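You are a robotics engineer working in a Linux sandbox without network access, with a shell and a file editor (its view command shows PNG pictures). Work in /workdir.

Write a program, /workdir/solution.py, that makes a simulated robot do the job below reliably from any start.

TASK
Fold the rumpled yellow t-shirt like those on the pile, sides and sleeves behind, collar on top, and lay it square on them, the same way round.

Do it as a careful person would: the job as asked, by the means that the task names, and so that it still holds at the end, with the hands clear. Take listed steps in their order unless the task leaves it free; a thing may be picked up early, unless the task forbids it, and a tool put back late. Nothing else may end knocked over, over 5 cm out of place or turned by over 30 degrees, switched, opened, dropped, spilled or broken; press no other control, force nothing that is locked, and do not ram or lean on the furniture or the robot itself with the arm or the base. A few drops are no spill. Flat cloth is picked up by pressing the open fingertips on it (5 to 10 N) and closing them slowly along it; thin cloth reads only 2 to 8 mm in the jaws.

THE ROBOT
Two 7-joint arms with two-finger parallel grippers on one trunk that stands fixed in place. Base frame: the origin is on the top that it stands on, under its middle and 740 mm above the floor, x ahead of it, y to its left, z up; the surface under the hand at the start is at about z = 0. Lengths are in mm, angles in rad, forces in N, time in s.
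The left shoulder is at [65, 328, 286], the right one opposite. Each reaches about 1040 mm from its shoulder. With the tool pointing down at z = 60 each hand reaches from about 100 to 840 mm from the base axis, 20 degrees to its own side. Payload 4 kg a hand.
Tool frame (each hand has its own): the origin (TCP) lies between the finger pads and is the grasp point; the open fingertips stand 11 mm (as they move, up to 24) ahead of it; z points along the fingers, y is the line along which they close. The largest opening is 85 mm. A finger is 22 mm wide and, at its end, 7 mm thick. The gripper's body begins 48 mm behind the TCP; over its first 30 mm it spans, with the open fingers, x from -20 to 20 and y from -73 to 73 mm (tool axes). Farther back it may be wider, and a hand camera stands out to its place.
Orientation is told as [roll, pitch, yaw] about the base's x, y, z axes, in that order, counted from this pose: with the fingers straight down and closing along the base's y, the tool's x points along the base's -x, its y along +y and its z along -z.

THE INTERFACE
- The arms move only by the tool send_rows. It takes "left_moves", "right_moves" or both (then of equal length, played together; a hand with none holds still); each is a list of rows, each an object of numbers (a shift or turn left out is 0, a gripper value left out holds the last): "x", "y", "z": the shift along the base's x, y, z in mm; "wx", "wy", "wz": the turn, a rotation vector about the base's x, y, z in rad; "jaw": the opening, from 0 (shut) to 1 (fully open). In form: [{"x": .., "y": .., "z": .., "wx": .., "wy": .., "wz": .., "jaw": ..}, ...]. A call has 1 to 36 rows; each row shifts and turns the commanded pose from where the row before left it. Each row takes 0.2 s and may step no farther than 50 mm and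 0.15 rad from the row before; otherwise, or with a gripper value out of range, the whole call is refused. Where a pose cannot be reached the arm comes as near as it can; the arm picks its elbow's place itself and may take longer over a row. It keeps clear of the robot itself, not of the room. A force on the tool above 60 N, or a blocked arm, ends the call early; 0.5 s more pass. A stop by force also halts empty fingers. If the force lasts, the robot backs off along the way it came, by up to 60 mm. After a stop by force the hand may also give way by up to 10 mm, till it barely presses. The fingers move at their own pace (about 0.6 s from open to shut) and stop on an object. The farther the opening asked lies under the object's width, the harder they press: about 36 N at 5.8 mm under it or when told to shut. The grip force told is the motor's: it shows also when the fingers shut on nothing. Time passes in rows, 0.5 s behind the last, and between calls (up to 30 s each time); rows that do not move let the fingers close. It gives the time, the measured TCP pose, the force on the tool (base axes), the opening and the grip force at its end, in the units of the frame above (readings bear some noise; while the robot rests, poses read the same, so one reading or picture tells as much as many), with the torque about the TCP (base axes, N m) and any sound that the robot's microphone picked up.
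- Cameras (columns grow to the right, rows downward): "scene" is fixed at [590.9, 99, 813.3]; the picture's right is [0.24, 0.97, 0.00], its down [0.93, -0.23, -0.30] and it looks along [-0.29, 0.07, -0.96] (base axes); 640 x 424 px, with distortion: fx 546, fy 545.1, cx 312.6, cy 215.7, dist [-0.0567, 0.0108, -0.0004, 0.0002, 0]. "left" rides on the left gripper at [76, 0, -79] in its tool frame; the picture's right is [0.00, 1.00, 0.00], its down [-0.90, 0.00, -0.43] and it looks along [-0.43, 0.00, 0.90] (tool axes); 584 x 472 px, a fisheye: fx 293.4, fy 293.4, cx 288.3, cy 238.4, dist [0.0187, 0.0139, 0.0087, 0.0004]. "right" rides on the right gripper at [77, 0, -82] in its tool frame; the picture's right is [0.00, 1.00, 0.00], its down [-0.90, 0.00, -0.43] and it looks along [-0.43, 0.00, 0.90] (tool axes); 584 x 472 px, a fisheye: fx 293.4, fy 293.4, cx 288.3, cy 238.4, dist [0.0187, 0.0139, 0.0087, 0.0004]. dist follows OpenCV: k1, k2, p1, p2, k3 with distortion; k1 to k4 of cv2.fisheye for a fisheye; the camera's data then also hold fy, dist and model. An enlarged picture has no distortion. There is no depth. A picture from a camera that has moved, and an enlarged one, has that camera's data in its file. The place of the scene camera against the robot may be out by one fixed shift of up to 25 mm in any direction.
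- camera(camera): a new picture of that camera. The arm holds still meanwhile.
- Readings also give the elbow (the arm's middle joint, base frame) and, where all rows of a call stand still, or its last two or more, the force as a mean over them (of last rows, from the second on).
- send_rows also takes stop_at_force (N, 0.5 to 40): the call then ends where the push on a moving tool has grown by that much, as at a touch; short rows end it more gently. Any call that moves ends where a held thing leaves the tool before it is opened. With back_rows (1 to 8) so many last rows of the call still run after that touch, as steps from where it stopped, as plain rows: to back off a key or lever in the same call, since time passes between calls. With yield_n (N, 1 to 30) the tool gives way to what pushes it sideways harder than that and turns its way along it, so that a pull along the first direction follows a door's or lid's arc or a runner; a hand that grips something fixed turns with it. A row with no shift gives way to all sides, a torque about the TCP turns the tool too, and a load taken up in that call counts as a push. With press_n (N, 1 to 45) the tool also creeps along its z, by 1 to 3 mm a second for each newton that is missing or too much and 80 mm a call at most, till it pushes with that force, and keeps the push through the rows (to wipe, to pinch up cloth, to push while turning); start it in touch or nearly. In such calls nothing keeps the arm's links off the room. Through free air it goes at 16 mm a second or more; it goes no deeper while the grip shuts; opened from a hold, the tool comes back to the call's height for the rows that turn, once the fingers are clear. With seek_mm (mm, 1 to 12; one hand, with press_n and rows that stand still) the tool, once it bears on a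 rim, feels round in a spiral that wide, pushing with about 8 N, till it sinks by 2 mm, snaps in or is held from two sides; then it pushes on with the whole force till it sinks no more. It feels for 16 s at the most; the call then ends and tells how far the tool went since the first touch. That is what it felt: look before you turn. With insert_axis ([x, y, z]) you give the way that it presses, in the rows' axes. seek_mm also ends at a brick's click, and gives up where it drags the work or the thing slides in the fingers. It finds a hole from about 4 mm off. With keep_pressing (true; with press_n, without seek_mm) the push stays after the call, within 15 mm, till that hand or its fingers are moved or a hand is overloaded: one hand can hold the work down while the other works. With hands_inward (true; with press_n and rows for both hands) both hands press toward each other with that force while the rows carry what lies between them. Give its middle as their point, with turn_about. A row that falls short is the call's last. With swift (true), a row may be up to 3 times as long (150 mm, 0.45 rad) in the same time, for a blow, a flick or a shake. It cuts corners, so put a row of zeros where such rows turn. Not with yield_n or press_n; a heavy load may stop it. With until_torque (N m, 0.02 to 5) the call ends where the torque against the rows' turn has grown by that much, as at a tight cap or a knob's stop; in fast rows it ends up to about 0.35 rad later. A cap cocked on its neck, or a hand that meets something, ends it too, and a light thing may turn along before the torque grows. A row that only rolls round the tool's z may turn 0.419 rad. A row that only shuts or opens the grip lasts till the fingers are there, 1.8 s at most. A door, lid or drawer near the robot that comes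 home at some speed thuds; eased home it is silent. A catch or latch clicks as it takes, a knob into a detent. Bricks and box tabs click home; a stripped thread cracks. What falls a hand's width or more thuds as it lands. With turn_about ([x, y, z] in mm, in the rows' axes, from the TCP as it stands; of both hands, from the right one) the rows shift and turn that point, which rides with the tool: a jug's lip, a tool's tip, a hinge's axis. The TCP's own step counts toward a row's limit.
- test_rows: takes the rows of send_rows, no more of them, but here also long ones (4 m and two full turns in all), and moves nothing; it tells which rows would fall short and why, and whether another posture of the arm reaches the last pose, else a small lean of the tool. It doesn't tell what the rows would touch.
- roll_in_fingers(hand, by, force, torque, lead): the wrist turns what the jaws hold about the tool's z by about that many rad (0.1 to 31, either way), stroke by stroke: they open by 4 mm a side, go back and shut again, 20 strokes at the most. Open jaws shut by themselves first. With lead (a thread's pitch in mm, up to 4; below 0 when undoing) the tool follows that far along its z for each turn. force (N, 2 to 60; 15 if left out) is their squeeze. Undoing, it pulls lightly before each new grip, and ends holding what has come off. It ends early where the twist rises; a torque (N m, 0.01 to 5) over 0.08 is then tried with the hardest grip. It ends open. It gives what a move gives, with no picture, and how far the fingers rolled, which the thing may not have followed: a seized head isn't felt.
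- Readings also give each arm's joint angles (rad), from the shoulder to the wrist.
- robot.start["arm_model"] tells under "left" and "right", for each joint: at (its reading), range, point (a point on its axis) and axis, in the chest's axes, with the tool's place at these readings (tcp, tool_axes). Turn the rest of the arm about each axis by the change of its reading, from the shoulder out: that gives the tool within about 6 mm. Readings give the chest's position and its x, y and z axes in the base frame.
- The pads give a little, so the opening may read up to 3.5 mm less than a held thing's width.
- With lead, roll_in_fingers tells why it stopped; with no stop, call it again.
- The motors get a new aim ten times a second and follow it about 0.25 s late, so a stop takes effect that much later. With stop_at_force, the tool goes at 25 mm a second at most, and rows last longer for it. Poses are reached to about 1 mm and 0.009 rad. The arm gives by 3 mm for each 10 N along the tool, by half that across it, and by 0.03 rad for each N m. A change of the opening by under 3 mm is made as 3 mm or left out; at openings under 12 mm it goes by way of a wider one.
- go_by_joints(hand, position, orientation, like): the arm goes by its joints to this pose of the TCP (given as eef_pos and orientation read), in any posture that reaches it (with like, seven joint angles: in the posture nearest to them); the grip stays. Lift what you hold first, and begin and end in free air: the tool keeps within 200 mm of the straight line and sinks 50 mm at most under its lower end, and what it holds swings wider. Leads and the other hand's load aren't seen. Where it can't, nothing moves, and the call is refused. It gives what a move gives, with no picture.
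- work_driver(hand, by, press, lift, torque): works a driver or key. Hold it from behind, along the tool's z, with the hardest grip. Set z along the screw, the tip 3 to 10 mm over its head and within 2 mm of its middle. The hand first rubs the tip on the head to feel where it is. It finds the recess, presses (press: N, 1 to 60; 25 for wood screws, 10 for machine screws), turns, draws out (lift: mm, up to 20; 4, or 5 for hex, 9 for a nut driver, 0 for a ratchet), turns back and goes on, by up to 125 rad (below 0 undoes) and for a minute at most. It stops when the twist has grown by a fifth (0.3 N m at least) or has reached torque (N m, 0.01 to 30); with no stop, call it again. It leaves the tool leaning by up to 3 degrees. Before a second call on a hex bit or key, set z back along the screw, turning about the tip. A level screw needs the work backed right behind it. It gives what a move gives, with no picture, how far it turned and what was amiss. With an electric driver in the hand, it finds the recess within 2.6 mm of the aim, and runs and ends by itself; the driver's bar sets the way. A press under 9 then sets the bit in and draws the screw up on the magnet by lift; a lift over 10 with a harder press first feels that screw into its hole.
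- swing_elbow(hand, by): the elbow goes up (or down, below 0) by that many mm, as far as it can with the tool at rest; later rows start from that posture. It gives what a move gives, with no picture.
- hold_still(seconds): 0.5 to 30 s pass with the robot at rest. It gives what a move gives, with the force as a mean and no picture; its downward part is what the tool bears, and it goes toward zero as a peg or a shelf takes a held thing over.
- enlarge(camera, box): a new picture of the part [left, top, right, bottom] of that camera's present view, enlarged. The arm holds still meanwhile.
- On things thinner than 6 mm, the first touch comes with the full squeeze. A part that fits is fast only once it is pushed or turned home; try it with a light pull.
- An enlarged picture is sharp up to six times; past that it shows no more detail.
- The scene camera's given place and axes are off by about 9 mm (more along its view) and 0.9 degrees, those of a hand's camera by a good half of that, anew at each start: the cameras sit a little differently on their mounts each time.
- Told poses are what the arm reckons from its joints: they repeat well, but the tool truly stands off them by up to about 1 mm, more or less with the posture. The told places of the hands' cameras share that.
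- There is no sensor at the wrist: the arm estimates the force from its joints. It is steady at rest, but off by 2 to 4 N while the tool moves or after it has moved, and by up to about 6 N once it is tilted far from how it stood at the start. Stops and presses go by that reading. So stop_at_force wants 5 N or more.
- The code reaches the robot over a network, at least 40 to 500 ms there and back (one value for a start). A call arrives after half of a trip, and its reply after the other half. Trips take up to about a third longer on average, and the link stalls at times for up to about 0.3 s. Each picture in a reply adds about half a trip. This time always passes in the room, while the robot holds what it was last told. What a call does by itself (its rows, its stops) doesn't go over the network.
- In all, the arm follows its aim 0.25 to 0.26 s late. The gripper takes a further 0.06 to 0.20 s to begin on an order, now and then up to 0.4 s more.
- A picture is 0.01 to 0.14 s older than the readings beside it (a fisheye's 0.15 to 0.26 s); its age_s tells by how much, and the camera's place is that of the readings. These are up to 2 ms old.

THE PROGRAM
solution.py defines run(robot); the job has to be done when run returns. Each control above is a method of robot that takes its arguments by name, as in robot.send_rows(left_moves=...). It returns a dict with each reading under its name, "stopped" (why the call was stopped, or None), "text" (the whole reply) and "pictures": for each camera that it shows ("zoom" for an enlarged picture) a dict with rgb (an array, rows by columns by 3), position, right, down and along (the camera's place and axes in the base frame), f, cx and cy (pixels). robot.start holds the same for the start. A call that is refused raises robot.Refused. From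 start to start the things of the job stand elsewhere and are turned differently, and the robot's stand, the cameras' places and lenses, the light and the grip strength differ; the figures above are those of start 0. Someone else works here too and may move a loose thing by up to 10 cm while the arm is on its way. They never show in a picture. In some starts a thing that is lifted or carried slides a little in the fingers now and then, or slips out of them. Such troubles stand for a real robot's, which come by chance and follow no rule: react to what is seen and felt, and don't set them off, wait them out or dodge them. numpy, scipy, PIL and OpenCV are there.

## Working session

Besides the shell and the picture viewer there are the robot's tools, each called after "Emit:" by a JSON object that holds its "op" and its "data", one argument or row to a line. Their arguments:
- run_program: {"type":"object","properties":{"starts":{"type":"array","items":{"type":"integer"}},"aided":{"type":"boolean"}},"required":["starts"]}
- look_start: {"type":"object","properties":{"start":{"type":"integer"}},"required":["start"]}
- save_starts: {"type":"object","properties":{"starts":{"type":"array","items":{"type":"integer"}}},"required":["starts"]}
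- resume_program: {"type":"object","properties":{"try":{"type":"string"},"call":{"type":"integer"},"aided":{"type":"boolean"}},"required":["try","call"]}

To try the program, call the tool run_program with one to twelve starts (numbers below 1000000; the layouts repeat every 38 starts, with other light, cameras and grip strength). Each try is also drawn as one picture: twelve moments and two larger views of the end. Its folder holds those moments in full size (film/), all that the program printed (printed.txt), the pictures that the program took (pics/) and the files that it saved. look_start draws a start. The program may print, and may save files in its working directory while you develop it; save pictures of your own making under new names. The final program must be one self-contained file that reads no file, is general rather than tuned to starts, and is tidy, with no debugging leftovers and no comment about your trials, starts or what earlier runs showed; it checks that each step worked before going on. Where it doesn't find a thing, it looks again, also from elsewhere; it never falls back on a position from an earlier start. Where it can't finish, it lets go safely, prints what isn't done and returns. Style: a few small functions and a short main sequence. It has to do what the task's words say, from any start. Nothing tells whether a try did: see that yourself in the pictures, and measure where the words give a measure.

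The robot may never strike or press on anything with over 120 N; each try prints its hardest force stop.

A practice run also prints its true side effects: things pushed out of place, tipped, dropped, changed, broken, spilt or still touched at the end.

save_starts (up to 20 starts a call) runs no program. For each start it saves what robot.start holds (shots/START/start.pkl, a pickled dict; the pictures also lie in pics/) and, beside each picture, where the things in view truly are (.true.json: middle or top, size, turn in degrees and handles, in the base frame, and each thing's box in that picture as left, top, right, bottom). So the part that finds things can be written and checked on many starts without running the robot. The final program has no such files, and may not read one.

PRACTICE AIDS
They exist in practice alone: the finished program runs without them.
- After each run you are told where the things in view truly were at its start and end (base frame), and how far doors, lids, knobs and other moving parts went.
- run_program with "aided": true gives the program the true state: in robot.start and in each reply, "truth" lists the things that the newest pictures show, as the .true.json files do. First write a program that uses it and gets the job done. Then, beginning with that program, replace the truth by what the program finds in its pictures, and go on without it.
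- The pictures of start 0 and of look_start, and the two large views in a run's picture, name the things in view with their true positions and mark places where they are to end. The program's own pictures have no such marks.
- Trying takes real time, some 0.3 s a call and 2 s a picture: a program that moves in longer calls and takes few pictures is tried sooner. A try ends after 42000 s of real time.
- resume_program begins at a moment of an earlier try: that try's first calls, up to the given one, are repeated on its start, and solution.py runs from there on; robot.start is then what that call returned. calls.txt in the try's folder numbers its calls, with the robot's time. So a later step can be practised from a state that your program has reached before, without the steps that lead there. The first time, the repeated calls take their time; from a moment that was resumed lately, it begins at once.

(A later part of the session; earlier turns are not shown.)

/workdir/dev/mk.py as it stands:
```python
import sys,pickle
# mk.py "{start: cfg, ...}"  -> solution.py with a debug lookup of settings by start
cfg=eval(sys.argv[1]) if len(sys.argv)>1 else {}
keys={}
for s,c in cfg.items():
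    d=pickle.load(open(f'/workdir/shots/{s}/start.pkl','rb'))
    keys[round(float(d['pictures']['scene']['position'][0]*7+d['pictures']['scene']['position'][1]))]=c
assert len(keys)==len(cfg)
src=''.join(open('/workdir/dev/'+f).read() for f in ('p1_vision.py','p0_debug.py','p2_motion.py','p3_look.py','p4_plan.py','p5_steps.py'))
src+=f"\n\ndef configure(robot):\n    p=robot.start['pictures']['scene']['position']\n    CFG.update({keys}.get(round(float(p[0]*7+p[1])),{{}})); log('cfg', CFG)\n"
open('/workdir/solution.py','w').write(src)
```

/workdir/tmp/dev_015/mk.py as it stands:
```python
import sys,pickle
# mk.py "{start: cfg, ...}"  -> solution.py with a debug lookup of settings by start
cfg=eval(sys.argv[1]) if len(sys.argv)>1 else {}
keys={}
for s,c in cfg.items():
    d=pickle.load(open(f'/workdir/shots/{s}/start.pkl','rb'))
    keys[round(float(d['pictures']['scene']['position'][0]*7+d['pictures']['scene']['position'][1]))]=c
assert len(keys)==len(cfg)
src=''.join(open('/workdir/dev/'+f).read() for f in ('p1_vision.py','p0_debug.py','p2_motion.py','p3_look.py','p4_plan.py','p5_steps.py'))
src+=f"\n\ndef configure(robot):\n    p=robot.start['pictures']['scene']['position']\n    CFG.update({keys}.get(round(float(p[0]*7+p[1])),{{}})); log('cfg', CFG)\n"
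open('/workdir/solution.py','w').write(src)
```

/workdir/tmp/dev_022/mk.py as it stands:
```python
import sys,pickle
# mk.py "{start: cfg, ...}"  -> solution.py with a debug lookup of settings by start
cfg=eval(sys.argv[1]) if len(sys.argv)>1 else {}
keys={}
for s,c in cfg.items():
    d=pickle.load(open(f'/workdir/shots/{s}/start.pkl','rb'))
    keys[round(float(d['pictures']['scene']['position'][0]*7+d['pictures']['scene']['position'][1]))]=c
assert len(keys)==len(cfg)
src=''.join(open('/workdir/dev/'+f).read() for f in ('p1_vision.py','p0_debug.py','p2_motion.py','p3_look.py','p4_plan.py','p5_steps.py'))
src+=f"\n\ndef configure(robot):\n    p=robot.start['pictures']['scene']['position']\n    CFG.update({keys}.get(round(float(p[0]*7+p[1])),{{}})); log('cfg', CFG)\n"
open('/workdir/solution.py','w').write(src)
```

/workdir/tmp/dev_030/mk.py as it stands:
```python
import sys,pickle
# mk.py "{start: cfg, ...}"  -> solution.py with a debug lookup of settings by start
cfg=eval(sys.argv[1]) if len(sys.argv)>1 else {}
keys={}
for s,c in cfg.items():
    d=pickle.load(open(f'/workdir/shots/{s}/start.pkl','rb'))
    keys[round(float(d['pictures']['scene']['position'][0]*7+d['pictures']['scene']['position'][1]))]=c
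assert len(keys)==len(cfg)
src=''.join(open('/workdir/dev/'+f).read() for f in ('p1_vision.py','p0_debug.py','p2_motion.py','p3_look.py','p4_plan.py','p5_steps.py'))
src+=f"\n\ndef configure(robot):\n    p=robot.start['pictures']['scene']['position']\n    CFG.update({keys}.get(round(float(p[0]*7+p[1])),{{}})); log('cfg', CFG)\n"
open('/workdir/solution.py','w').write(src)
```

```bash
cd /workdir/dev; cat p5_steps.py
```

```text
# ---------------------------------------------------------------- handling cloth

def pinch(bench, paths, outs, jaw, steady):
    """Press the open fingers on the cloth's edge and close them. When steady, the inner finger stays put."""
    arms = bench.arms

    def opened(share, lift=0):
        aims = {}
        for (hand, path), out in zip(paths.items(), outs):
            closing = left_of(toward(path[0, 3]))
            slide = steady * 42 * jaw * share * closing * np.sign(closing @ out)
            aims[hand] = path[0] + [*slide, lift + bench.floor(path[0, :2]), 0, 0, 0, jaw * share]
        return aims
    arms.straighten()
    if not (arms.travel(opened(1, 100)) and arms.move(opened(1))):
        raise Missed('the hands did not get to the cloth')
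    arms.move(*map(opened, [1] * 5 + list(np.linspace(1, 0, 12 if steady else 5)[1:])), press_n=7)
    if not all(map(arms.holds, paths)):
        raise Missed('a pinch missed the cloth')


def follow(arms, paths, step=46):
    """Take the held cloth along the paths, leaving out a station that an arm can't get to."""
    stations = [dict(zip(paths, aims)) for aims in zip(*paths.values())][1:]
    while stations and not arms.move(*stations, step=step) and not arms.now['stopped']:
        gaps = [sum(length(aim[:3] - arms.at(h)[:3]) for h, aim in station.items()) for station in stations]
        stations = stations[np.argmin(gaps) + 1:]
    if arms.now['stopped'] or not all(map(arms.holds, paths)):
        raise Trouble(arms.now['stopped'] or 'the cloth slipped from the fingers')


def let_go(arms, hands, stroke=None):
    """Open the fingers a little and draw them out, by a stroke that smooths the cloth or else the way they point, then up."""
    back = {h: 40 * arms.turn(h).apply([0, 0, 1]) if stroke is None else stroke for h in hands}
    arms.move(*({h: arms.at(h, share * back[h] + [0, 0, lift], jaw=0.33) for h in hands}
                for share, lift in ((0, 0), (1, 0), (1, 90))))


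def shift_cloth(bench, track, jaw=0.55, steady=False, step=46, stroke=None, foresight=0):
    """Pinch at the start of a track, follow it and let go. With foresight, the hands
    pinch with that share of the sideways lean that they need in the end, so as not to twist the cloth."""
    paths = easiest(bench.arms, track)
    for path in paths.values():
        across = toward(path[:, 3])
        lean = foresight * np.clip(path[-1, 4:6] @ across[-1], -0.8, 0.8)
        path[:4, 4:6] += lean * across[:4]
        path[0, 2] += 8 * abs(lean)
    log('track', __import__('inspect').stack()[1].function, float(awkward(bench.arms, track)), *[f'{h}: {np.round(p[0], 2).tolist()} -> {np.round(p[-1], 2).tolist()}' for h, p in paths.items()])  #D
    pinch(bench, paths, toward(track[0, :, 3] - np.pi / 2), jaw, steady)
    if CFG.get('probe') and step == 30: return probed(bench, paths, stroke)  #D
    follow(bench.arms, paths, step)
    let_go(bench.arms, paths, stroke)


def frame_between(grips):
    """The frame midway between two grips, with the second on its left."""
    return np.r_[grips.mean(0), heading(grips[1] - grips[0]) - np.pi / 2]


# ---------------------------------------------------------------- spreading the shirt out

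def edge_grip(bench, shirt, side, line, upper, slope):
    """A grip on the upper or lower half, in the shirt's frame, where it lies beyond a line; and its outward direction."""
    along, beyond = shirt.rim[:, 0], side * shirt.rim[:, 1] - line
    free = bench.clear(shirt.outline) & (beyond > CFG.get('least', 11)) & (along > 28)
    free &= along > 0.5 * bench.long if upper else along < 0.45 * bench.long
    if not free.any():
        return None
    best = np.argmax(np.where(free, beyond + slope * along * (beyond[free].max() > BITE), -np.inf))
    out = unit([0, side] + upper * bends(shirt.rim)[1][best])
    return shirt.rim[best] - min(BITE - 3, beyond[best] + 6) * out, out


def far_corners(bench, shirt, third=False):
    """Grips at the two corners of the outline that lie farthest apart, and their outward directions.
    With third, the corner farthest off the line between them takes the place of the one nearer to it."""
    rim = shirt.outline
    found = corners(rim)
    found = found[(bench.room(rim[found]) > 0) & (abs(bench.pile.distance(rim[found])) > 30)]
    if len(found) < 2:
        raise Trouble('the shirt shows no corners')
    gaps = length(rim[found, None] - rim[None, found])
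    pair = found[list(np.unravel_index(np.argmax(gaps), gaps.shape))]
    if third:
        other = found[np.argmax(abs((rim[found] - rim[pair[0]]) @ left_of(rim[pair[1]] - rim[pair[0]])))]
        pair[np.argmin(length(rim[pair] - rim[other]))] = other
    outs = bends(rim)[1][pair]
    return rim[pair] - BITE * outs, outs


def sleeves(bench, shirt):
    """Grips at both sleeves and their outward directions; at far corners where a sleeve can't be got at."""
    rim = shirt.rim
    free = bench.clear(shirt.outline) & (rim[:, 0] > 110)
    tips = [np.argmax(np.where(free, side * rim[:, 1] + 0.2 * rim[:, 0], -np.inf)) for side in SIDES]
    if np.ptp(rim[tips, 1]) < 1.7 * bench.half:
        return far_corners(bench, shirt)
    outs = unit(OUTWARD + bends(rim)[1][tips])
    return shirt.point(rim[tips] - BITE * outs), turned(outs, shirt.place[2])


def open_out(bench, shirt, grips, outs, turn_over=None):
    """Lift the shirt by two grips, draw it taut and lay it down, so that the hem lies free."""
    arms = bench.arms
    wide = grips.mean(0) + unit(grips - grips.mean(0)) * max(length(grips[1] - grips[0]) / 2, 130)
    paths = easiest(arms, pose([grips, grips, wide], [[PINCH_HEIGHT], [106], [106]], heading(outs) + np.pi / 2))
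    log('tips', grips, outs, *paths, turn_over)  #D
    pinch(bench, paths, outs, 0.55, True)
    follow(arms, {h: path[:2] for h, path in paths.items()})
    arms.move({h: path[2] for h, path in paths.items()}, stop_at_force=10)
    if arms.span() < 200:
        raise Trouble('the hands hold too little of the shirt between them')
    way = 0 if turn_over is None else int((list(paths)[0] == 'right') != turn_over)

    def abreast(width):
        return {h: pose([450, side * width / 2], 376, np.pi) for h, side in zip(HANDS, (1, -1))}
    arms.move(abreast(arms.span()))
    arms.move(abreast(600), stop_at_force=6)
    width = arms.span() - 25

    def laying(place):
        return ways(arms, bench.open_track(np.array([450, 0, np.pi * (1 - way)]), width, place))[way]
    place = bench.best_spreading(lambda place: laying(place)[1])
    paths = laying(place)[0]
    arms.move(abreast(width))
    follow(arms, paths)
    let_go(arms, HANDS)
    shirt.see(ahead(place, 0.35 * bench.long)[:2])


def take_off(bench, shirt):
    """Lift the shirt off the pile by its shoulders, so that it falls open, and lay it on the table."""
    pile = bench.pile
    start = np.r_[pile.middle + pile.up * 0.3 * pile.long, heading(pile.up)]
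    run = 0.5 * bench.long

    def track(place, turn):
        return carrying(OUTWARD * 68, OUTWARD * 0 + [1, 0], ahead(start, 0, turn), ahead(place, run), shirt_lay(0.92 * bench.long, run, 0, 40))
    place = bench.best_place(bench.hem_room, lambda place: np.minimum(*(awkward(bench.arms, track(place, t)) for t in (0, np.pi))))
    shift_cloth(bench, min((track(place, t) for t in (0, np.pi)), key=lambda t: awkward(bench.arms, t)))
    shirt.see(place[:2])


def lay_out(bench, shirt):
    """Take the hem's corners and lay the shirt at the site; tells whether the hands can do that from here."""
    bench.check_pile(shirt)
    arms, rim = bench.arms, shirt.rim
    tips = rim[[np.argmax(np.where(rim[:, 0] < 100, side * rim[:, 1] - rim[:, 0], -np.inf)) for side in SIDES]]
    grips = shirt.point(tips - NIP * unit(OUTWARD - [1, 0]))
    track = bench.hem_track(frame_between(grips), bench.site, length(grips[1] - grips[0]) + CFG.get('taut', 4))
    log('hemcost', float(awkward(arms, track)))  #D
    if awkward(arms, track) > awkward(arms, bench.hem_track(bench.site, bench.site)) + 25:
        return False
    shift_cloth(bench, track)
    shirt.see(ahead(bench.site, 0.45 * bench.long)[:2])
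    return True


def shoulders(bench, shirt):
    """How far from the hem the shoulders lie; it is reckoned where they hang over the table's edge."""
    if bench.room(shirt.point([[shirt.ends(y)[1], y] for y in (-55, 55)])).max() < 12:
        return 1.03 * bench.long
    return shirt.rim[:, 0].max()


def spread(bench, shirt):
    """Get the shirt to lie flat and face down at the site, changing the grips where the same ones don't help."""
    at_site = False
    for attempt in range(CFG.get('tries', 13)):
        fill = shirt.find_hem(2 * bench.half, bench.room)
        face_up = at_site and shirt.shows_print()
        square = fill > 0.9 and abs(np.ptp(shirt.edges(90)) / bench.half - 2) < 0.12 and not face_up
        if at_site and square and shoulders(bench, shirt) > 0.95 * bench.long:
            return
        try:
            if attempt == CFG.get('scramble'): square = fill = 0; open_out(bench, shirt, *far_corners(bench, shirt, True)); continue  #D
            at_site = square and lay_out(bench, shirt)
            if bench.pile.distance(shirt.middle) < -30:
                take_off(bench, shirt)
            elif face_up or not at_site and fill > 0.86 and attempt % 4 < 3:
                open_out(bench, shirt, *sleeves(bench, shirt), face_up)
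            elif not at_site:
                open_out(bench, shirt, *far_corners(bench, shirt, attempt > 0 and attempt % 2 == 0))
        except Trouble as why:
            log('TROUBLE', why)  #D
            at_site = False
            let_go(bench.arms, HANDS)
            shirt.see()
    raise Trouble('the shirt does not come to lie flat')


# ---------------------------------------------------------------- folding and stacking

BODY = np.arange(40.0, 221, 20)


def fold(bench, shirt, grips, ends, outs, land, stroke, pull=0.0):
    """Fold the cloth from grips over to ends, both in the shirt's frame, and stroke on over it by a length and a rise.
    With a pull, a higher arch first draws the shirt back by that much."""
    track = folding(grips, ends, outs, land)
    if pull:
        track[0, :, 0] += pull
        track[2, :, 0] -= CFG.get('slack', 15)
        track[2, :, 2] = length(ends - grips) / 2
        track, shirt.place = np.delete(track, 1, 0), ahead(shirt.place, -pull)
    onward = turned(unit((ends - grips).sum(0)), shirt.place[2])
    shift_cloth(bench, placed(track, shirt.place), steady=True, stroke=np.r_[stroke[0] * onward, stroke[1]])


def fold_side(bench, shirt, side, levels=BODY):
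    """Fold one side with its sleeve on to the back, and tuck in what still sticks out."""
    line, other = bench.pile.width / 2 + CFG.get('line', 2), int(side < 0)
    before = np.array([shirt.edges(level)[other] for level in levels])
    for _ in range(3):
        edge = np.clip(np.median([side * shirt.edges(level)[1 - other] for level in levels]), line, line + 8)
        found = [g for upper in (False, True) if (g := edge_grip(bench, shirt, side, edge, upper, 0.5 * upper - 0.2))]
        if not found:
            return
        grips, outs = np.array(found).swapaxes(0, 1)
        crease = line - np.interp(grips[:, 0] / bench.long, [0.1, 0.7], CFG.get('bulge', [3, 0]))
        ends = np.column_stack([grips[:, 0], side * np.minimum(2 * crease - side * grips[:, 1], side * grips[:, 1] - 25)])
        land = np.where((grips[:, 0] < 0.45 * bench.long) & (levels is BODY), 10, CFG.get('sland', 20))
        log('side', side, grips, ends)  #D
        try:
            fold(bench, shirt, grips, ends, outs, land, CFG.get('sstroke', (36, 16)))
        except Trouble as why:
            log('TROUBLE', why)  #D
            let_go(bench.arms, HANDS)
        shirt.see()
        shirt.align(levels, [shirt.edges(level)[other] for level in levels] - before)
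        log('edges', [shirt.edges(v).round().tolist() for v in (15, 60, 120, 200, 270, 330, 380)], shirt.ends(0), shirt.rim[:, 1].min(), shirt.rim[:, 1].max())  #D


def centre(bench, shirt):
    """Set the frame's x on the flat shirt's middle line, through the body and, where it shows, the neck."""
    shirt.align(BODY, [shirt.edges(level).mean() for level in BODY])
    rim = shirt.rim
    if shoulders(bench, shirt) == rim[:, 0].max():
        neck = rim[[np.argmax(np.where(abs(rim[:, 1] - 55 * side) < 40, rim[:, 0], 0)) for side in SIDES]].mean(0)
        log('neck', neck)  #D
        shirt.align([*BODY, *[neck[0]] * 5], [*0 * BODY, *[neck[1]] * 5])


def fold_sides(bench, shirt):
    """Fold both sides in, so that the shirt is as wide as the pile."""
    centre(bench, shirt)
    log('flat', shirt.place * [1, 1, 57.3], shirt.edges(120), shirt.ends(0), shirt.rim[:, 0].max())  #D
    for side in SIDES:
        fold_side(bench, shirt, side)
    too_wide = np.ptp([shirt.edges(level) for level in BODY], axis=1) - bench.pile.width
    if too_wide.max() > 35 or too_wide[-1] < -25:
        raise Trouble('the sides did not fold to the width of the pile')


def fold_half(bench, shirt):
    """Fold the hem up to the shoulders, so that the shirt is as long as the pile."""
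    levels = np.linspace(40, min(shirt.ends(0)[1] - 50, 340), 12)
    shirt.align(levels, np.clip([shirt.edges(level) for level in levels], -110, 110).mean(1))
    across = SIDES * (bench.pile.width / 2 - CFG.get('hinset', INSET))
    grips = np.array([[shirt.ends(y)[0] + BITE, y] for y in across])
    top = shoulders(bench, shirt)
    crease = top - bench.pile.long
    pull = next((p for p in range(0, 200, 10) if bench.room(shirt.point([[top - 12 - p, y] for y in across])).min() > 0), 200)
    ends = np.column_stack([[2 * crease - BITE - CFG.get('loss', 28)] * 2, across])
    log('half', shirt.place * [1, 1, 57.3], grips, ends, float(pull))  #D
    fold(bench, shirt, grips, ends, np.array([[-1.0, 0]] * 2), CFG.get('land', 26), CFG.get('stroke', (50, 10)), pull)
    shirt.see(shirt.point([crease + bench.pile.long / 2, 0]), 10)
    shirt.place = ahead(shirt.place, shirt.ends(0)[0])
    log('packet', shirt.rim.min(0), shirt.rim.max(0), [shirt.ends(v).round().tolist() for v in (-70, 0, 70)])  #D
    for side in SIDES:
        fold_side(bench, shirt, side, BODY / 2)
    if np.any(abs(np.ptp(shirt.rim, axis=0) - [bench.pile.long, bench.pile.width + 10]) > 35):
        raise Trouble('the shirt did not fold to the size of the pile')


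def stack(bench, shirt):
    """Take the packet by its fold and lay it face up on the pile."""
    bench.check_pile(shirt)
    on_pile = bench.pile.distance(shirt.middle) < 0
    across = np.arange(-60, 61, 15)
    slope, crease = np.polyfit(across, [shirt.ends(y)[0] for y in across], 1)
    long = bench.pile.long if on_pile else shirt.rim[:, 0].max() - crease
    right, left = np.median([shirt.edges(crease + share * long) for share in (0.15, 0.3, 0.45, 0.6, 0.75)], 0)
    start = np.r_[shirt.point([crease, (right + left) / 2]), shirt.place[2] - np.arctan(slope) / 2]
    track = bench.packet_track(start, (long, left - right), on_pile)
    log('carry', float(awkward(bench.arms, track[1:])), float(slope), long, left - right)  #D
    if awkward(bench.arms, track[1:]) > 50:
        raise OutOfReach('the folded shirt is not on the pile, which the two hands cannot reach together')
    shift_cloth(bench, track, CFG.get('pjaw', 0.5), step=30, stroke=np.r_[-CFG.get('away', (45, 8))[0] * bench.pile.up, CFG.get('away', (45, 8))[1]], foresight=CFG.get('match', 0.6))


def inspect(bench, shirt):
    """Look at the stacked shirt; tells by how much its worst edge is off the pile's."""
    pile = bench.pile
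    shirt.see(pile.middle, pile.top + np.array([4, 26]))
    shirt.place = np.r_[pile.middle, heading(pile.up)]
    sides = np.median([shirt.edges(level) for level in range(-70, 61, 10)], 0)
    ends = np.array([np.median([shirt.ends(y)[0] for y in (-60, 0, 60)]), shirt.rim[:, 0].max()])
    low = turned(outline(patch(shirt.pics, YELLOW, pile.top + 8)) - pile.middle, -heading(pile.up))
    loose = max(side * (np.percentile(low[(side * low[:, 1] > 50) & (abs(low[:, 0]) < 90), 1], [50 + 50 * side, 50 + 10 * side]) @ [1, -1]) for side in SIDES)
    fill = area(shirt.mask) / np.prod(cv2.minAreaRect(shirt.rim.astype('f4'))[1])
    log('end', sides, ends, 'loose', float(loose), 'fill', float(fill)); truth('end', bench.arms.seen)  #D
    end_pictures(bench.arms, pile)  #D
    if abs(np.ptp(sides) - pile.width) > 28 or loose > 18 or fill < 0.83 or CFG.pop('redo', 0):
        raise Trouble('the shirt on the pile is not neat')
    return max(*abs(sides - SIDES * pile.width / 2), *abs(ends - SIDES * pile.long / 2)) + CFG.pop('relay', 0)


def persist(step, bench, shirt):
    """Do a step; after a pinch that missed, look again and repeat it."""
    for _ in range(2):
        with suppress(Missed):
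            return step(bench, shirt)
        log('MISSED')  #D
        let_go(bench.arms, HANDS)
        shirt.see(z=4 + bench.floor(shirt.middle))
    step(bench, shirt)


def fold_and_stack(bench, shirt):
    """The whole job, from however the shirt lies."""
    shirt.see()
    spread(bench, shirt)
    fold_sides(bench, shirt)
    persist(fold_half, bench, shirt)
    for _ in range(3):
        persist(stack, bench, shirt)
        if inspect(bench, shirt) < 24:
            return
    raise Trouble('the shirt does not lie square on the pile')


def survey(arms):
    """Find the shirt, the pile and the table's edges."""
    shirt = Shirt(arms)
    for hand in HANDS:
        calibrate(arms, hand, shirt.middle)
    pics = [pic for spot in SURVEY for pic in look(arms, spot)]
    room = table_room(pics, arms.posts)
    seen = patch(pics, PILE, 30, room > 0)
    bench = Bench(arms, room, Pile(arms, GRID[seen].mean(0) if seen.any() else SURVEY[0], room > 0))
    log('costs', np.array(bench.folding_cost(bench.site, True))); show_bench(bench, pics)  #D
    return bench, shirt


def run(robot):
    configure(robot)  #D
    if 'resume' in CFG: return resumed(robot)  #D
    arms = Arms(robot)
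    arms.unwind()
    bench = None
    for _ in range(CFG.get('rounds', 2)):
        try:
            if not bench:
                bench, shirt = survey(arms)
            fold_and_stack(bench, shirt)
            arms.travel({})
            return
        except (Trouble, robot.Refused) as why:
            log('TROUBLE', why)  #D
            trouble = why
            let_go(arms, HANDS)
        except OutOfReach as why:
            trouble = why
            break
        except Exception:  #D
            return log('CRASH', __import__('traceback').format_exc())  #D
    arms.travel({})
    print('Not done:', trouble)
```

```bash
cd /workdir/dev; python3 mk.py "{}"; python3 -c "import ast;ast.parse(open('/workdir/solution.py').read())"; cat last.sh; cat ../tmp/ends.py; df -h /workdir | tail -1
```

```text
#!/bin/bash
# last.sh N : logs and end pictures of the last N runs
cd /workdir/runs; ds=$(ls -d 0*_start* | tail -$1); fs=""
for d in $ds; do echo "== $d"; grep -E "^(cfg|probe|end|carry|track stack|TROUBLE|CRASH|packet)|out of reach|stopped" $d/log.txt | cut -c1-260; done
python3 /workdir/dev/mont.py $1 ${2:-420} $(for k in z_end1 z_side1; do for d in $ds; do ls $d/$k.png; done; done)
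import sys,re,json,glob,numpy as np,pickle
# ends.py RUN : true end state in the pile's frame
run=sys.argv[1]
PY={}
for d in sorted(glob.glob(f'/workdir/runs/{run}_start*'),key=lambda d:int(d.split('start')[1])):
    L=open(d+'/log.txt').read(); s=int(d.split('start')[1])
    m=re.findall(r'TRUE end name=yellow t-shirt centre=(\[.*?\]) corners=(\[\[.*?\]\]) top_z=(\S+) own_corners=.*? lies_open=(\S+) neck=(\[.*?\])',L)
    cfg=re.findall(r'^cfg (.*)',L,re.M)
    if not m: print(s,'no end',re.findall(r'^(?:TROUBLE|CRASH).*',L,re.M)); continue
    c,k,tz,op,n=(np.array(eval(x)) for x in m[-1])
    p=re.findall(r'^pile (\[.*?\]) \S+ \S+ (\S+) (\S+)',L,re.M)[-1]; mid=np.array(eval(p[0])); a=np.radians(float(p[2]))
    R=np.array([[np.cos(a),np.sin(a)],[-np.sin(a),np.cos(a)]])
    k2=(k[:,:2]-mid)@R.T; k2=k2[np.lexsort((k2[:,1]>0,k2[:,0]>0))]
    print(s,cfg[-1] if cfg else '','fold',k2[:2].round().astype(int).tolist(),'collar',k2[2:].round().astype(int).tolist(),'neck',((n[:2]-mid)@R.T).round(),'z',c[2],'top',tz,'open',op,'| seen',re.findall(r'^end (.*)',L,re.M)[-1])
/dev/vda        252G  3.0G   79G   4% /
```

Emit:
{"op": "run_program", "data": {
  "starts": [43,56,58,40,75,49,94,81,38,65,50,44],
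  "aided": true
}}

```text
start 43: the program ran to its end; ended at 368 s after 143 calls; force stops 0; side effects: none; picture: runs/031_start43/film.png
truly, at the start (base frame, mm): yellow t-shirt middle [294.0, 77.0, 32.0], its own corners (two of the hem, then the upper outer ends) [[233.0, 128.0, 1.0], [292.0, 84.0, 1.0], [262.0, -29.0, 1.0], [307.0, 171.0, 1.0]], the middle of its top edge [340.0, 3.0, 5.0], 21% lying open; folded green t-shirt middle [540.0, 346.0, 31.0], turned 46.0 degrees; folded blue t-shirt middle [538.0, 359.0, 10.0], turned 44.0 degrees
truly, at the end (base frame, mm): yellow t-shirt middle [553.0, 350.0, 53.0], its own corners (two of the hem, then the upper outer ends) [[450.0, 384.0, 50.0], [520.0, 460.0, 48.0], [520.0, 419.0, 53.0], [509.0, 381.0, 48.0]], the middle of its top edge [465.0, 408.0, 49.0], 30% lying open; folded green t-shirt middle [540.0, 348.0, 31.0], turned 45.0 degrees; folded blue t-shirt middle [537.0, 361.0, 10.0], turned 43.0 degrees

start 56: the program ran to its end; ended at 337 s after 130 calls; force stops 0; side effects: none; picture: runs/031_start56/film.png
truly, at the start (base frame, mm): yellow t-shirt middle [205.0, 72.0, 32.0], its own corners (two of the hem, then the upper outer ends) [[129.0, 96.0, 1.0], [200.0, 78.0, 1.0], [215.0, -38.0, 1.0], [181.0, 164.0, 1.0]], the middle of its top edge [275.0, 20.0, 5.0], 21% lying open; folded green t-shirt middle [469.0, 276.0, 31.0], turned 46.0 degrees; folded blue t-shirt middle [467.0, 289.0, 10.0], turned 44.0 degrees
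truly, at the end (base frame, mm): yellow t-shirt middle [479.0, 265.0, 53.0], its own corners (two of the hem, then the upper outer ends) [[375.0, 216.0, 5.0], [466.0, 337.0, 50.0], [478.0, 346.0, 57.0], [447.0, 301.0, 46.0]], the middle of its top edge [399.0, 367.0, 43.0], 33% lying open; folded green t-shirt middle [468.0, 277.0, 31.0], turned 44.0 degrees; folded blue t-shirt middle [467.0, 291.0, 10.0], turned 42.0 degrees

start 58: the program ran to its end; ended at 356 s after 139 calls; force stops 0; side effects: none; picture: runs/031_start58/film.png
truly, at the start (base frame, mm): yellow t-shirt middle [300.0, -59.0, 32.0], its own corners (two of the hem, then the upper outer ends) [[234.0, -15.0, 1.0], [297.0, -52.0, 1.0], [280.0, -167.0, 1.0], [302.0, 36.0, 1.0]], the middle of its top edge [354.0, -127.0, 5.0], 21% lying open; folded green t-shirt middle [540.0, 205.0, 31.0], turned 46.0 degrees; folded blue t-shirt middle [538.0, 218.0, 10.0], turned 44.0 degrees
truly, at the end (base frame, mm): yellow t-shirt middle [537.0, 203.0, 55.0], its own corners (two of the hem, then the upper outer ends) [[448.0, 193.0, 50.0], [533.0, 273.0, 47.0], [499.0, 265.0, 43.0], [495.0, 247.0, 56.0]], the middle of its top edge [440.0, 274.0, 26.0], 31% lying open; folded green t-shirt middle [540.0, 205.0, 31.0], turned 46.0 degrees; folded blue t-shirt middle [538.0, 218.0, 10.0], turned 44.0 degrees

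start 40: the program ran to its end; ended at 235 s after 104 calls; force stops 0; side effects: toddler tee on the floor; picture: runs/031_start40/film.png
truly, at the start (base frame, mm): yellow t-shirt middle [310.0, 95.0, 32.0], its own corners (two of the hem, then the upper outer ends) [[237.0, 127.0, 1.0], [305.0, 101.0, 1.0], [308.0, -16.0, 1.0], [296.0, 188.0, 1.0]], the middle of its top edge [374.0, 36.0, 5.0], 21% lying open; folded green t-shirt middle [540.0, 276.0, 31.0], turned 46.0 degrees; folded blue t-shirt middle [538.0, 289.0, 10.0], turned 44.0 degrees
truly, at the end (base frame, mm): yellow t-shirt middle [618.0, -133.0, -708.0], its own corners (two of the hem, then the upper outer ends) [[602.0, -173.0, -739.0], [587.0, -46.0, -731.0], [601.0, -177.0, -699.0], [641.0, -136.0, -739.0]], the middle of its top edge [621.0, -183.0, -734.0], 15% lying open; folded green t-shirt middle [540.0, 276.0, 31.0], turned 46.0 degrees; folded blue t-shirt middle [538.0, 289.0, 10.0], turned 44.0 degrees
Not done: the shirt is not to be seen

start 75: the program ran to its end; ended at 376 s after 134 calls; force stops 0; side effects: none; picture: runs/031_start75/film.png
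truly, at the start (base frame, mm): yellow t-shirt middle [331.0, 132.0, 32.0], its own corners (two of the hem, then the upper outer ends) [[296.0, 204.0, 1.0], [331.0, 140.0, 1.0], [259.0, 48.0, 1.0], [380.0, 213.0, 1.0]], the middle of its top edge [343.0, 46.0, 5.0], 21% lying open; folded green t-shirt middle [611.0, 346.0, 31.0], turned 46.0 degrees; folded blue t-shirt middle [608.0, 359.0, 10.0], turned 44.0 degrees
truly, at the end (base frame, mm): yellow t-shirt middle [619.0, 331.0, 57.0], its own corners (two of the hem, then the upper outer ends) [[521.0, 362.0, 52.0], [637.0, 427.0, 52.0], [628.0, 416.0, 53.0], [576.0, 374.0, 49.0]], the middle of its top edge [524.0, 406.0, 43.0], 29% lying open; folded green t-shirt middle [611.0, 346.0, 31.0], turned 46.0 degrees; folded blue t-shirt middle [608.0, 359.0, 10.0], turned 44.0 degrees

start 49: the program ran to its end; ended at 344 s after 130 calls; force stops 0; side effects: none; picture: runs/031_start49/film.png
truly, at the start (base frame, mm): yellow t-shirt middle [329.0, 83.0, 32.0], its own corners (two of the hem, then the upper outer ends) [[250.0, 86.0, 1.0], [323.0, 87.0, 1.0], [368.0, -20.0, 1.0], [282.0, 165.0, 1.0]], the middle of its top edge [410.0, 52.0, 5.0], 20% lying open; folded green t-shirt middle [287.0, 377.0, 31.0], turned 91.0 degrees; folded blue t-shirt middle [276.0, 384.0, 10.0], turned 89.0 degrees
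truly, at the end (base frame, mm): yellow t-shirt middle [302.0, 378.0, 55.0], its own corners (two of the hem, then the upper outer ends) [[256.0, 338.0, 53.0], [258.0, 418.0, 44.0], [249.0, 355.0, 43.0], [247.0, 406.0, 54.0]], the middle of its top edge [166.0, 375.0, 32.0], 31% lying open; folded green t-shirt middle [287.0, 377.0, 31.0], turned 91.0 degrees; folded blue t-shirt middle [276.0, 384.0, 10.0], turned 89.0 degrees

start 94: the program ran to its end; ended at 1132 s after 382 calls; force stops 0; side effects: none; picture: runs/031_start94/film.png
truly, at the start (base frame, mm): yellow t-shirt middle [205.0, 72.0, 32.0], its own corners (two of the hem, then the upper outer ends) [[129.0, 96.0, 1.0], [200.0, 78.0, 1.0], [215.0, -38.0, 1.0], [181.0, 164.0, 1.0]], the middle of its top edge [275.0, 20.0, 5.0], 21% lying open; folded green t-shirt middle [469.0, 276.0, 31.0], turned 46.0 degrees; folded blue t-shirt middle [467.0, 289.0, 10.0], turned 44.0 degrees
truly, at the end (base frame, mm): yellow t-shirt middle [348.0, -4.0, -5.0], its own corners (two of the hem, then the upper outer ends) [[96.0, 30.0, 2.0], [277.0, 236.0, 5.0], [574.0, 58.0, -3.0], [286.0, -236.0, -28.0]], the middle of its top edge [444.0, -84.0, -87.0], 77% lying open; folded green t-shirt middle [469.0, 276.0, 31.0], turned 46.0 degrees; folded blue t-shirt middle [467.0, 289.0, 10.0], turned 44.0 degrees
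Not done: the shirt does not come to lie flat

start 81: the program ran to its end; ended at 394 s after 150 calls; force stops 0; side effects: none; picture: runs/031_start81/film.png
truly, at the start (base frame, mm): yellow t-shirt middle [294.0, 77.0, 32.0], its own corners (two of the hem, then the upper outer ends) [[233.0, 128.0, 1.0], [292.0, 84.0, 1.0], [262.0, -29.0, 1.0], [307.0, 171.0, 1.0]], the middle of its top edge [340.0, 3.0, 5.0], 21% lying open; folded green t-shirt middle [540.0, 346.0, 31.0], turned 46.0 degrees; folded blue t-shirt middle [538.0, 359.0, 10.0], turned 44.0 degrees
truly, at the end (base frame, mm): yellow t-shirt middle [555.0, 350.0, 53.0], its own corners (two of the hem, then the upper outer ends) [[421.0, 369.0, 49.0], [534.0, 437.0, 61.0], [564.0, 441.0, 58.0], [524.0, 382.0, 51.0]], the middle of its top edge [463.0, 410.0, 45.0], 31% lying open; folded green t-shirt middle [540.0, 347.0, 31.0], turned 46.0 degrees; folded blue t-shirt middle [538.0, 359.0, 10.0], turned 44.0 degrees

start 38: the program ran to its end; ended at 327 s after 135 calls; force stops 0; side effects: none; picture: runs/031_start38/film.png
truly, at the start (base frame, mm): yellow t-shirt middle [493.0, 134.0, 32.0], its own corners (two of the hem, then the upper outer ends) [[433.0, 82.0, 1.0], [486.0, 133.0, 1.0], [592.0, 85.0, 1.0], [403.0, 162.0, 1.0]], the middle of its top edge [574.0, 166.0, 5.0], 21% lying open; folded green t-shirt middle [290.0, 399.0, 31.0], turned 136.0 degrees; folded blue t-shirt middle [277.0, 396.0, 10.0], turned 134.0 degrees
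truly, at the end (base frame, mm): yellow t-shirt middle [304.0, 417.0, 54.0], its own corners (two of the hem, then the upper outer ends) [[299.0, 321.0, 54.0], [217.0, 391.0, 47.0], [261.0, 442.0, 56.0], [339.0, 389.0, 56.0]], the middle of its top edge [226.0, 322.0, 43.0], 30% lying open; folded green t-shirt middle [290.0, 399.0, 31.0], turned 136.0 degrees; folded blue t-shirt middle [277.0, 396.0, 10.0], turned 134.0 degrees

start 65: the program ran to its end; ended at 333 s after 129 calls; force stops 0; side effects: none; picture: runs/031_start65/film.png
truly, at the start (base frame, mm): yellow t-shirt middle [407.0, -65.0, 32.0], its own corners (two of the hem, then the upper outer ends) [[365.0, 3.0, 1.0], [407.0, -57.0, 1.0], [345.0, -156.0, 1.0], [448.0, 21.0, 1.0]], the middle of its top edge [428.0, -149.0, 5.0], 20% lying open; folded green t-shirt middle [681.0, 205.0, 31.0], turned 46.0 degrees; folded blue t-shirt middle [679.0, 218.0, 10.0], turned 44.0 degrees
truly, at the end (base frame, mm): yellow t-shirt middle [709.0, 193.0, 54.0], its own corners (two of the hem, then the upper outer ends) [[609.0, 215.0, 51.0], [708.0, 279.0, 60.0], [740.0, 225.0, 60.0], [685.0, 192.0, 55.0]], the middle of its top edge [635.0, 288.0, 43.0], 29% lying open

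start 50: the program ran to its end; ended at 327 s after 118 calls; force stops 0; side effects: none; picture: runs/031_start50/film.png
truly, at the start (base frame, mm): yellow t-shirt middle [568.0, -3.0, 32.0], its own corners (two of the hem, then the upper outer ends) [[507.0, 47.0, 1.0], [565.0, 4.0, 1.0], [537.0, -109.0, 1.0], [580.0, 91.0, 1.0]], the middle of its top edge [614.0, -76.0, 5.0], 20% lying open
truly, at the end (base frame, mm): yellow t-shirt middle [840.0, 198.0, 54.0], its own corners (two of the hem, then the upper outer ends) [[749.0, 205.0, 62.0], [846.0, 302.0, 52.0], [858.0, 289.0, 63.0], [807.0, 209.0, 55.0]], the middle of its top edge [761.0, 284.0, 43.0], 31% lying open

start 44: the program ran to its end; ended at 353 s after 129 calls; force stops 0; side effects: none; picture: runs/031_start44/film.png
truly, at the start (base frame, mm): yellow t-shirt middle [496.0, 169.0, 32.0], its own corners (two of the hem, then the upper outer ends) [[426.0, 131.0, 1.0], [488.0, 169.0, 1.0], [582.0, 100.0, 1.0], [414.0, 216.0, 1.0]], the middle of its top edge [581.0, 184.0, 5.0], 21% lying open; folded green t-shirt middle [290.0, 399.0, 31.0], turned 136.0 degrees; folded blue t-shirt middle [277.0, 396.0, 10.0], turned 134.0 degrees
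truly, at the end (base frame, mm): yellow t-shirt middle [307.0, 412.0, 54.0], its own corners (two of the hem, then the upper outer ends) [[309.0, 328.0, 57.0], [218.0, 393.0, 58.0], [249.0, 422.0, 52.0], [292.0, 415.0, 56.0]], the middle of its top edge [230.0, 315.0, 43.0], 30% lying open; folded green t-shirt middle [290.0, 399.0, 31.0], turned 136.0 degrees; folded blue t-shirt middle [277.0, 396.0, 10.0], turned 134.0 degrees
```

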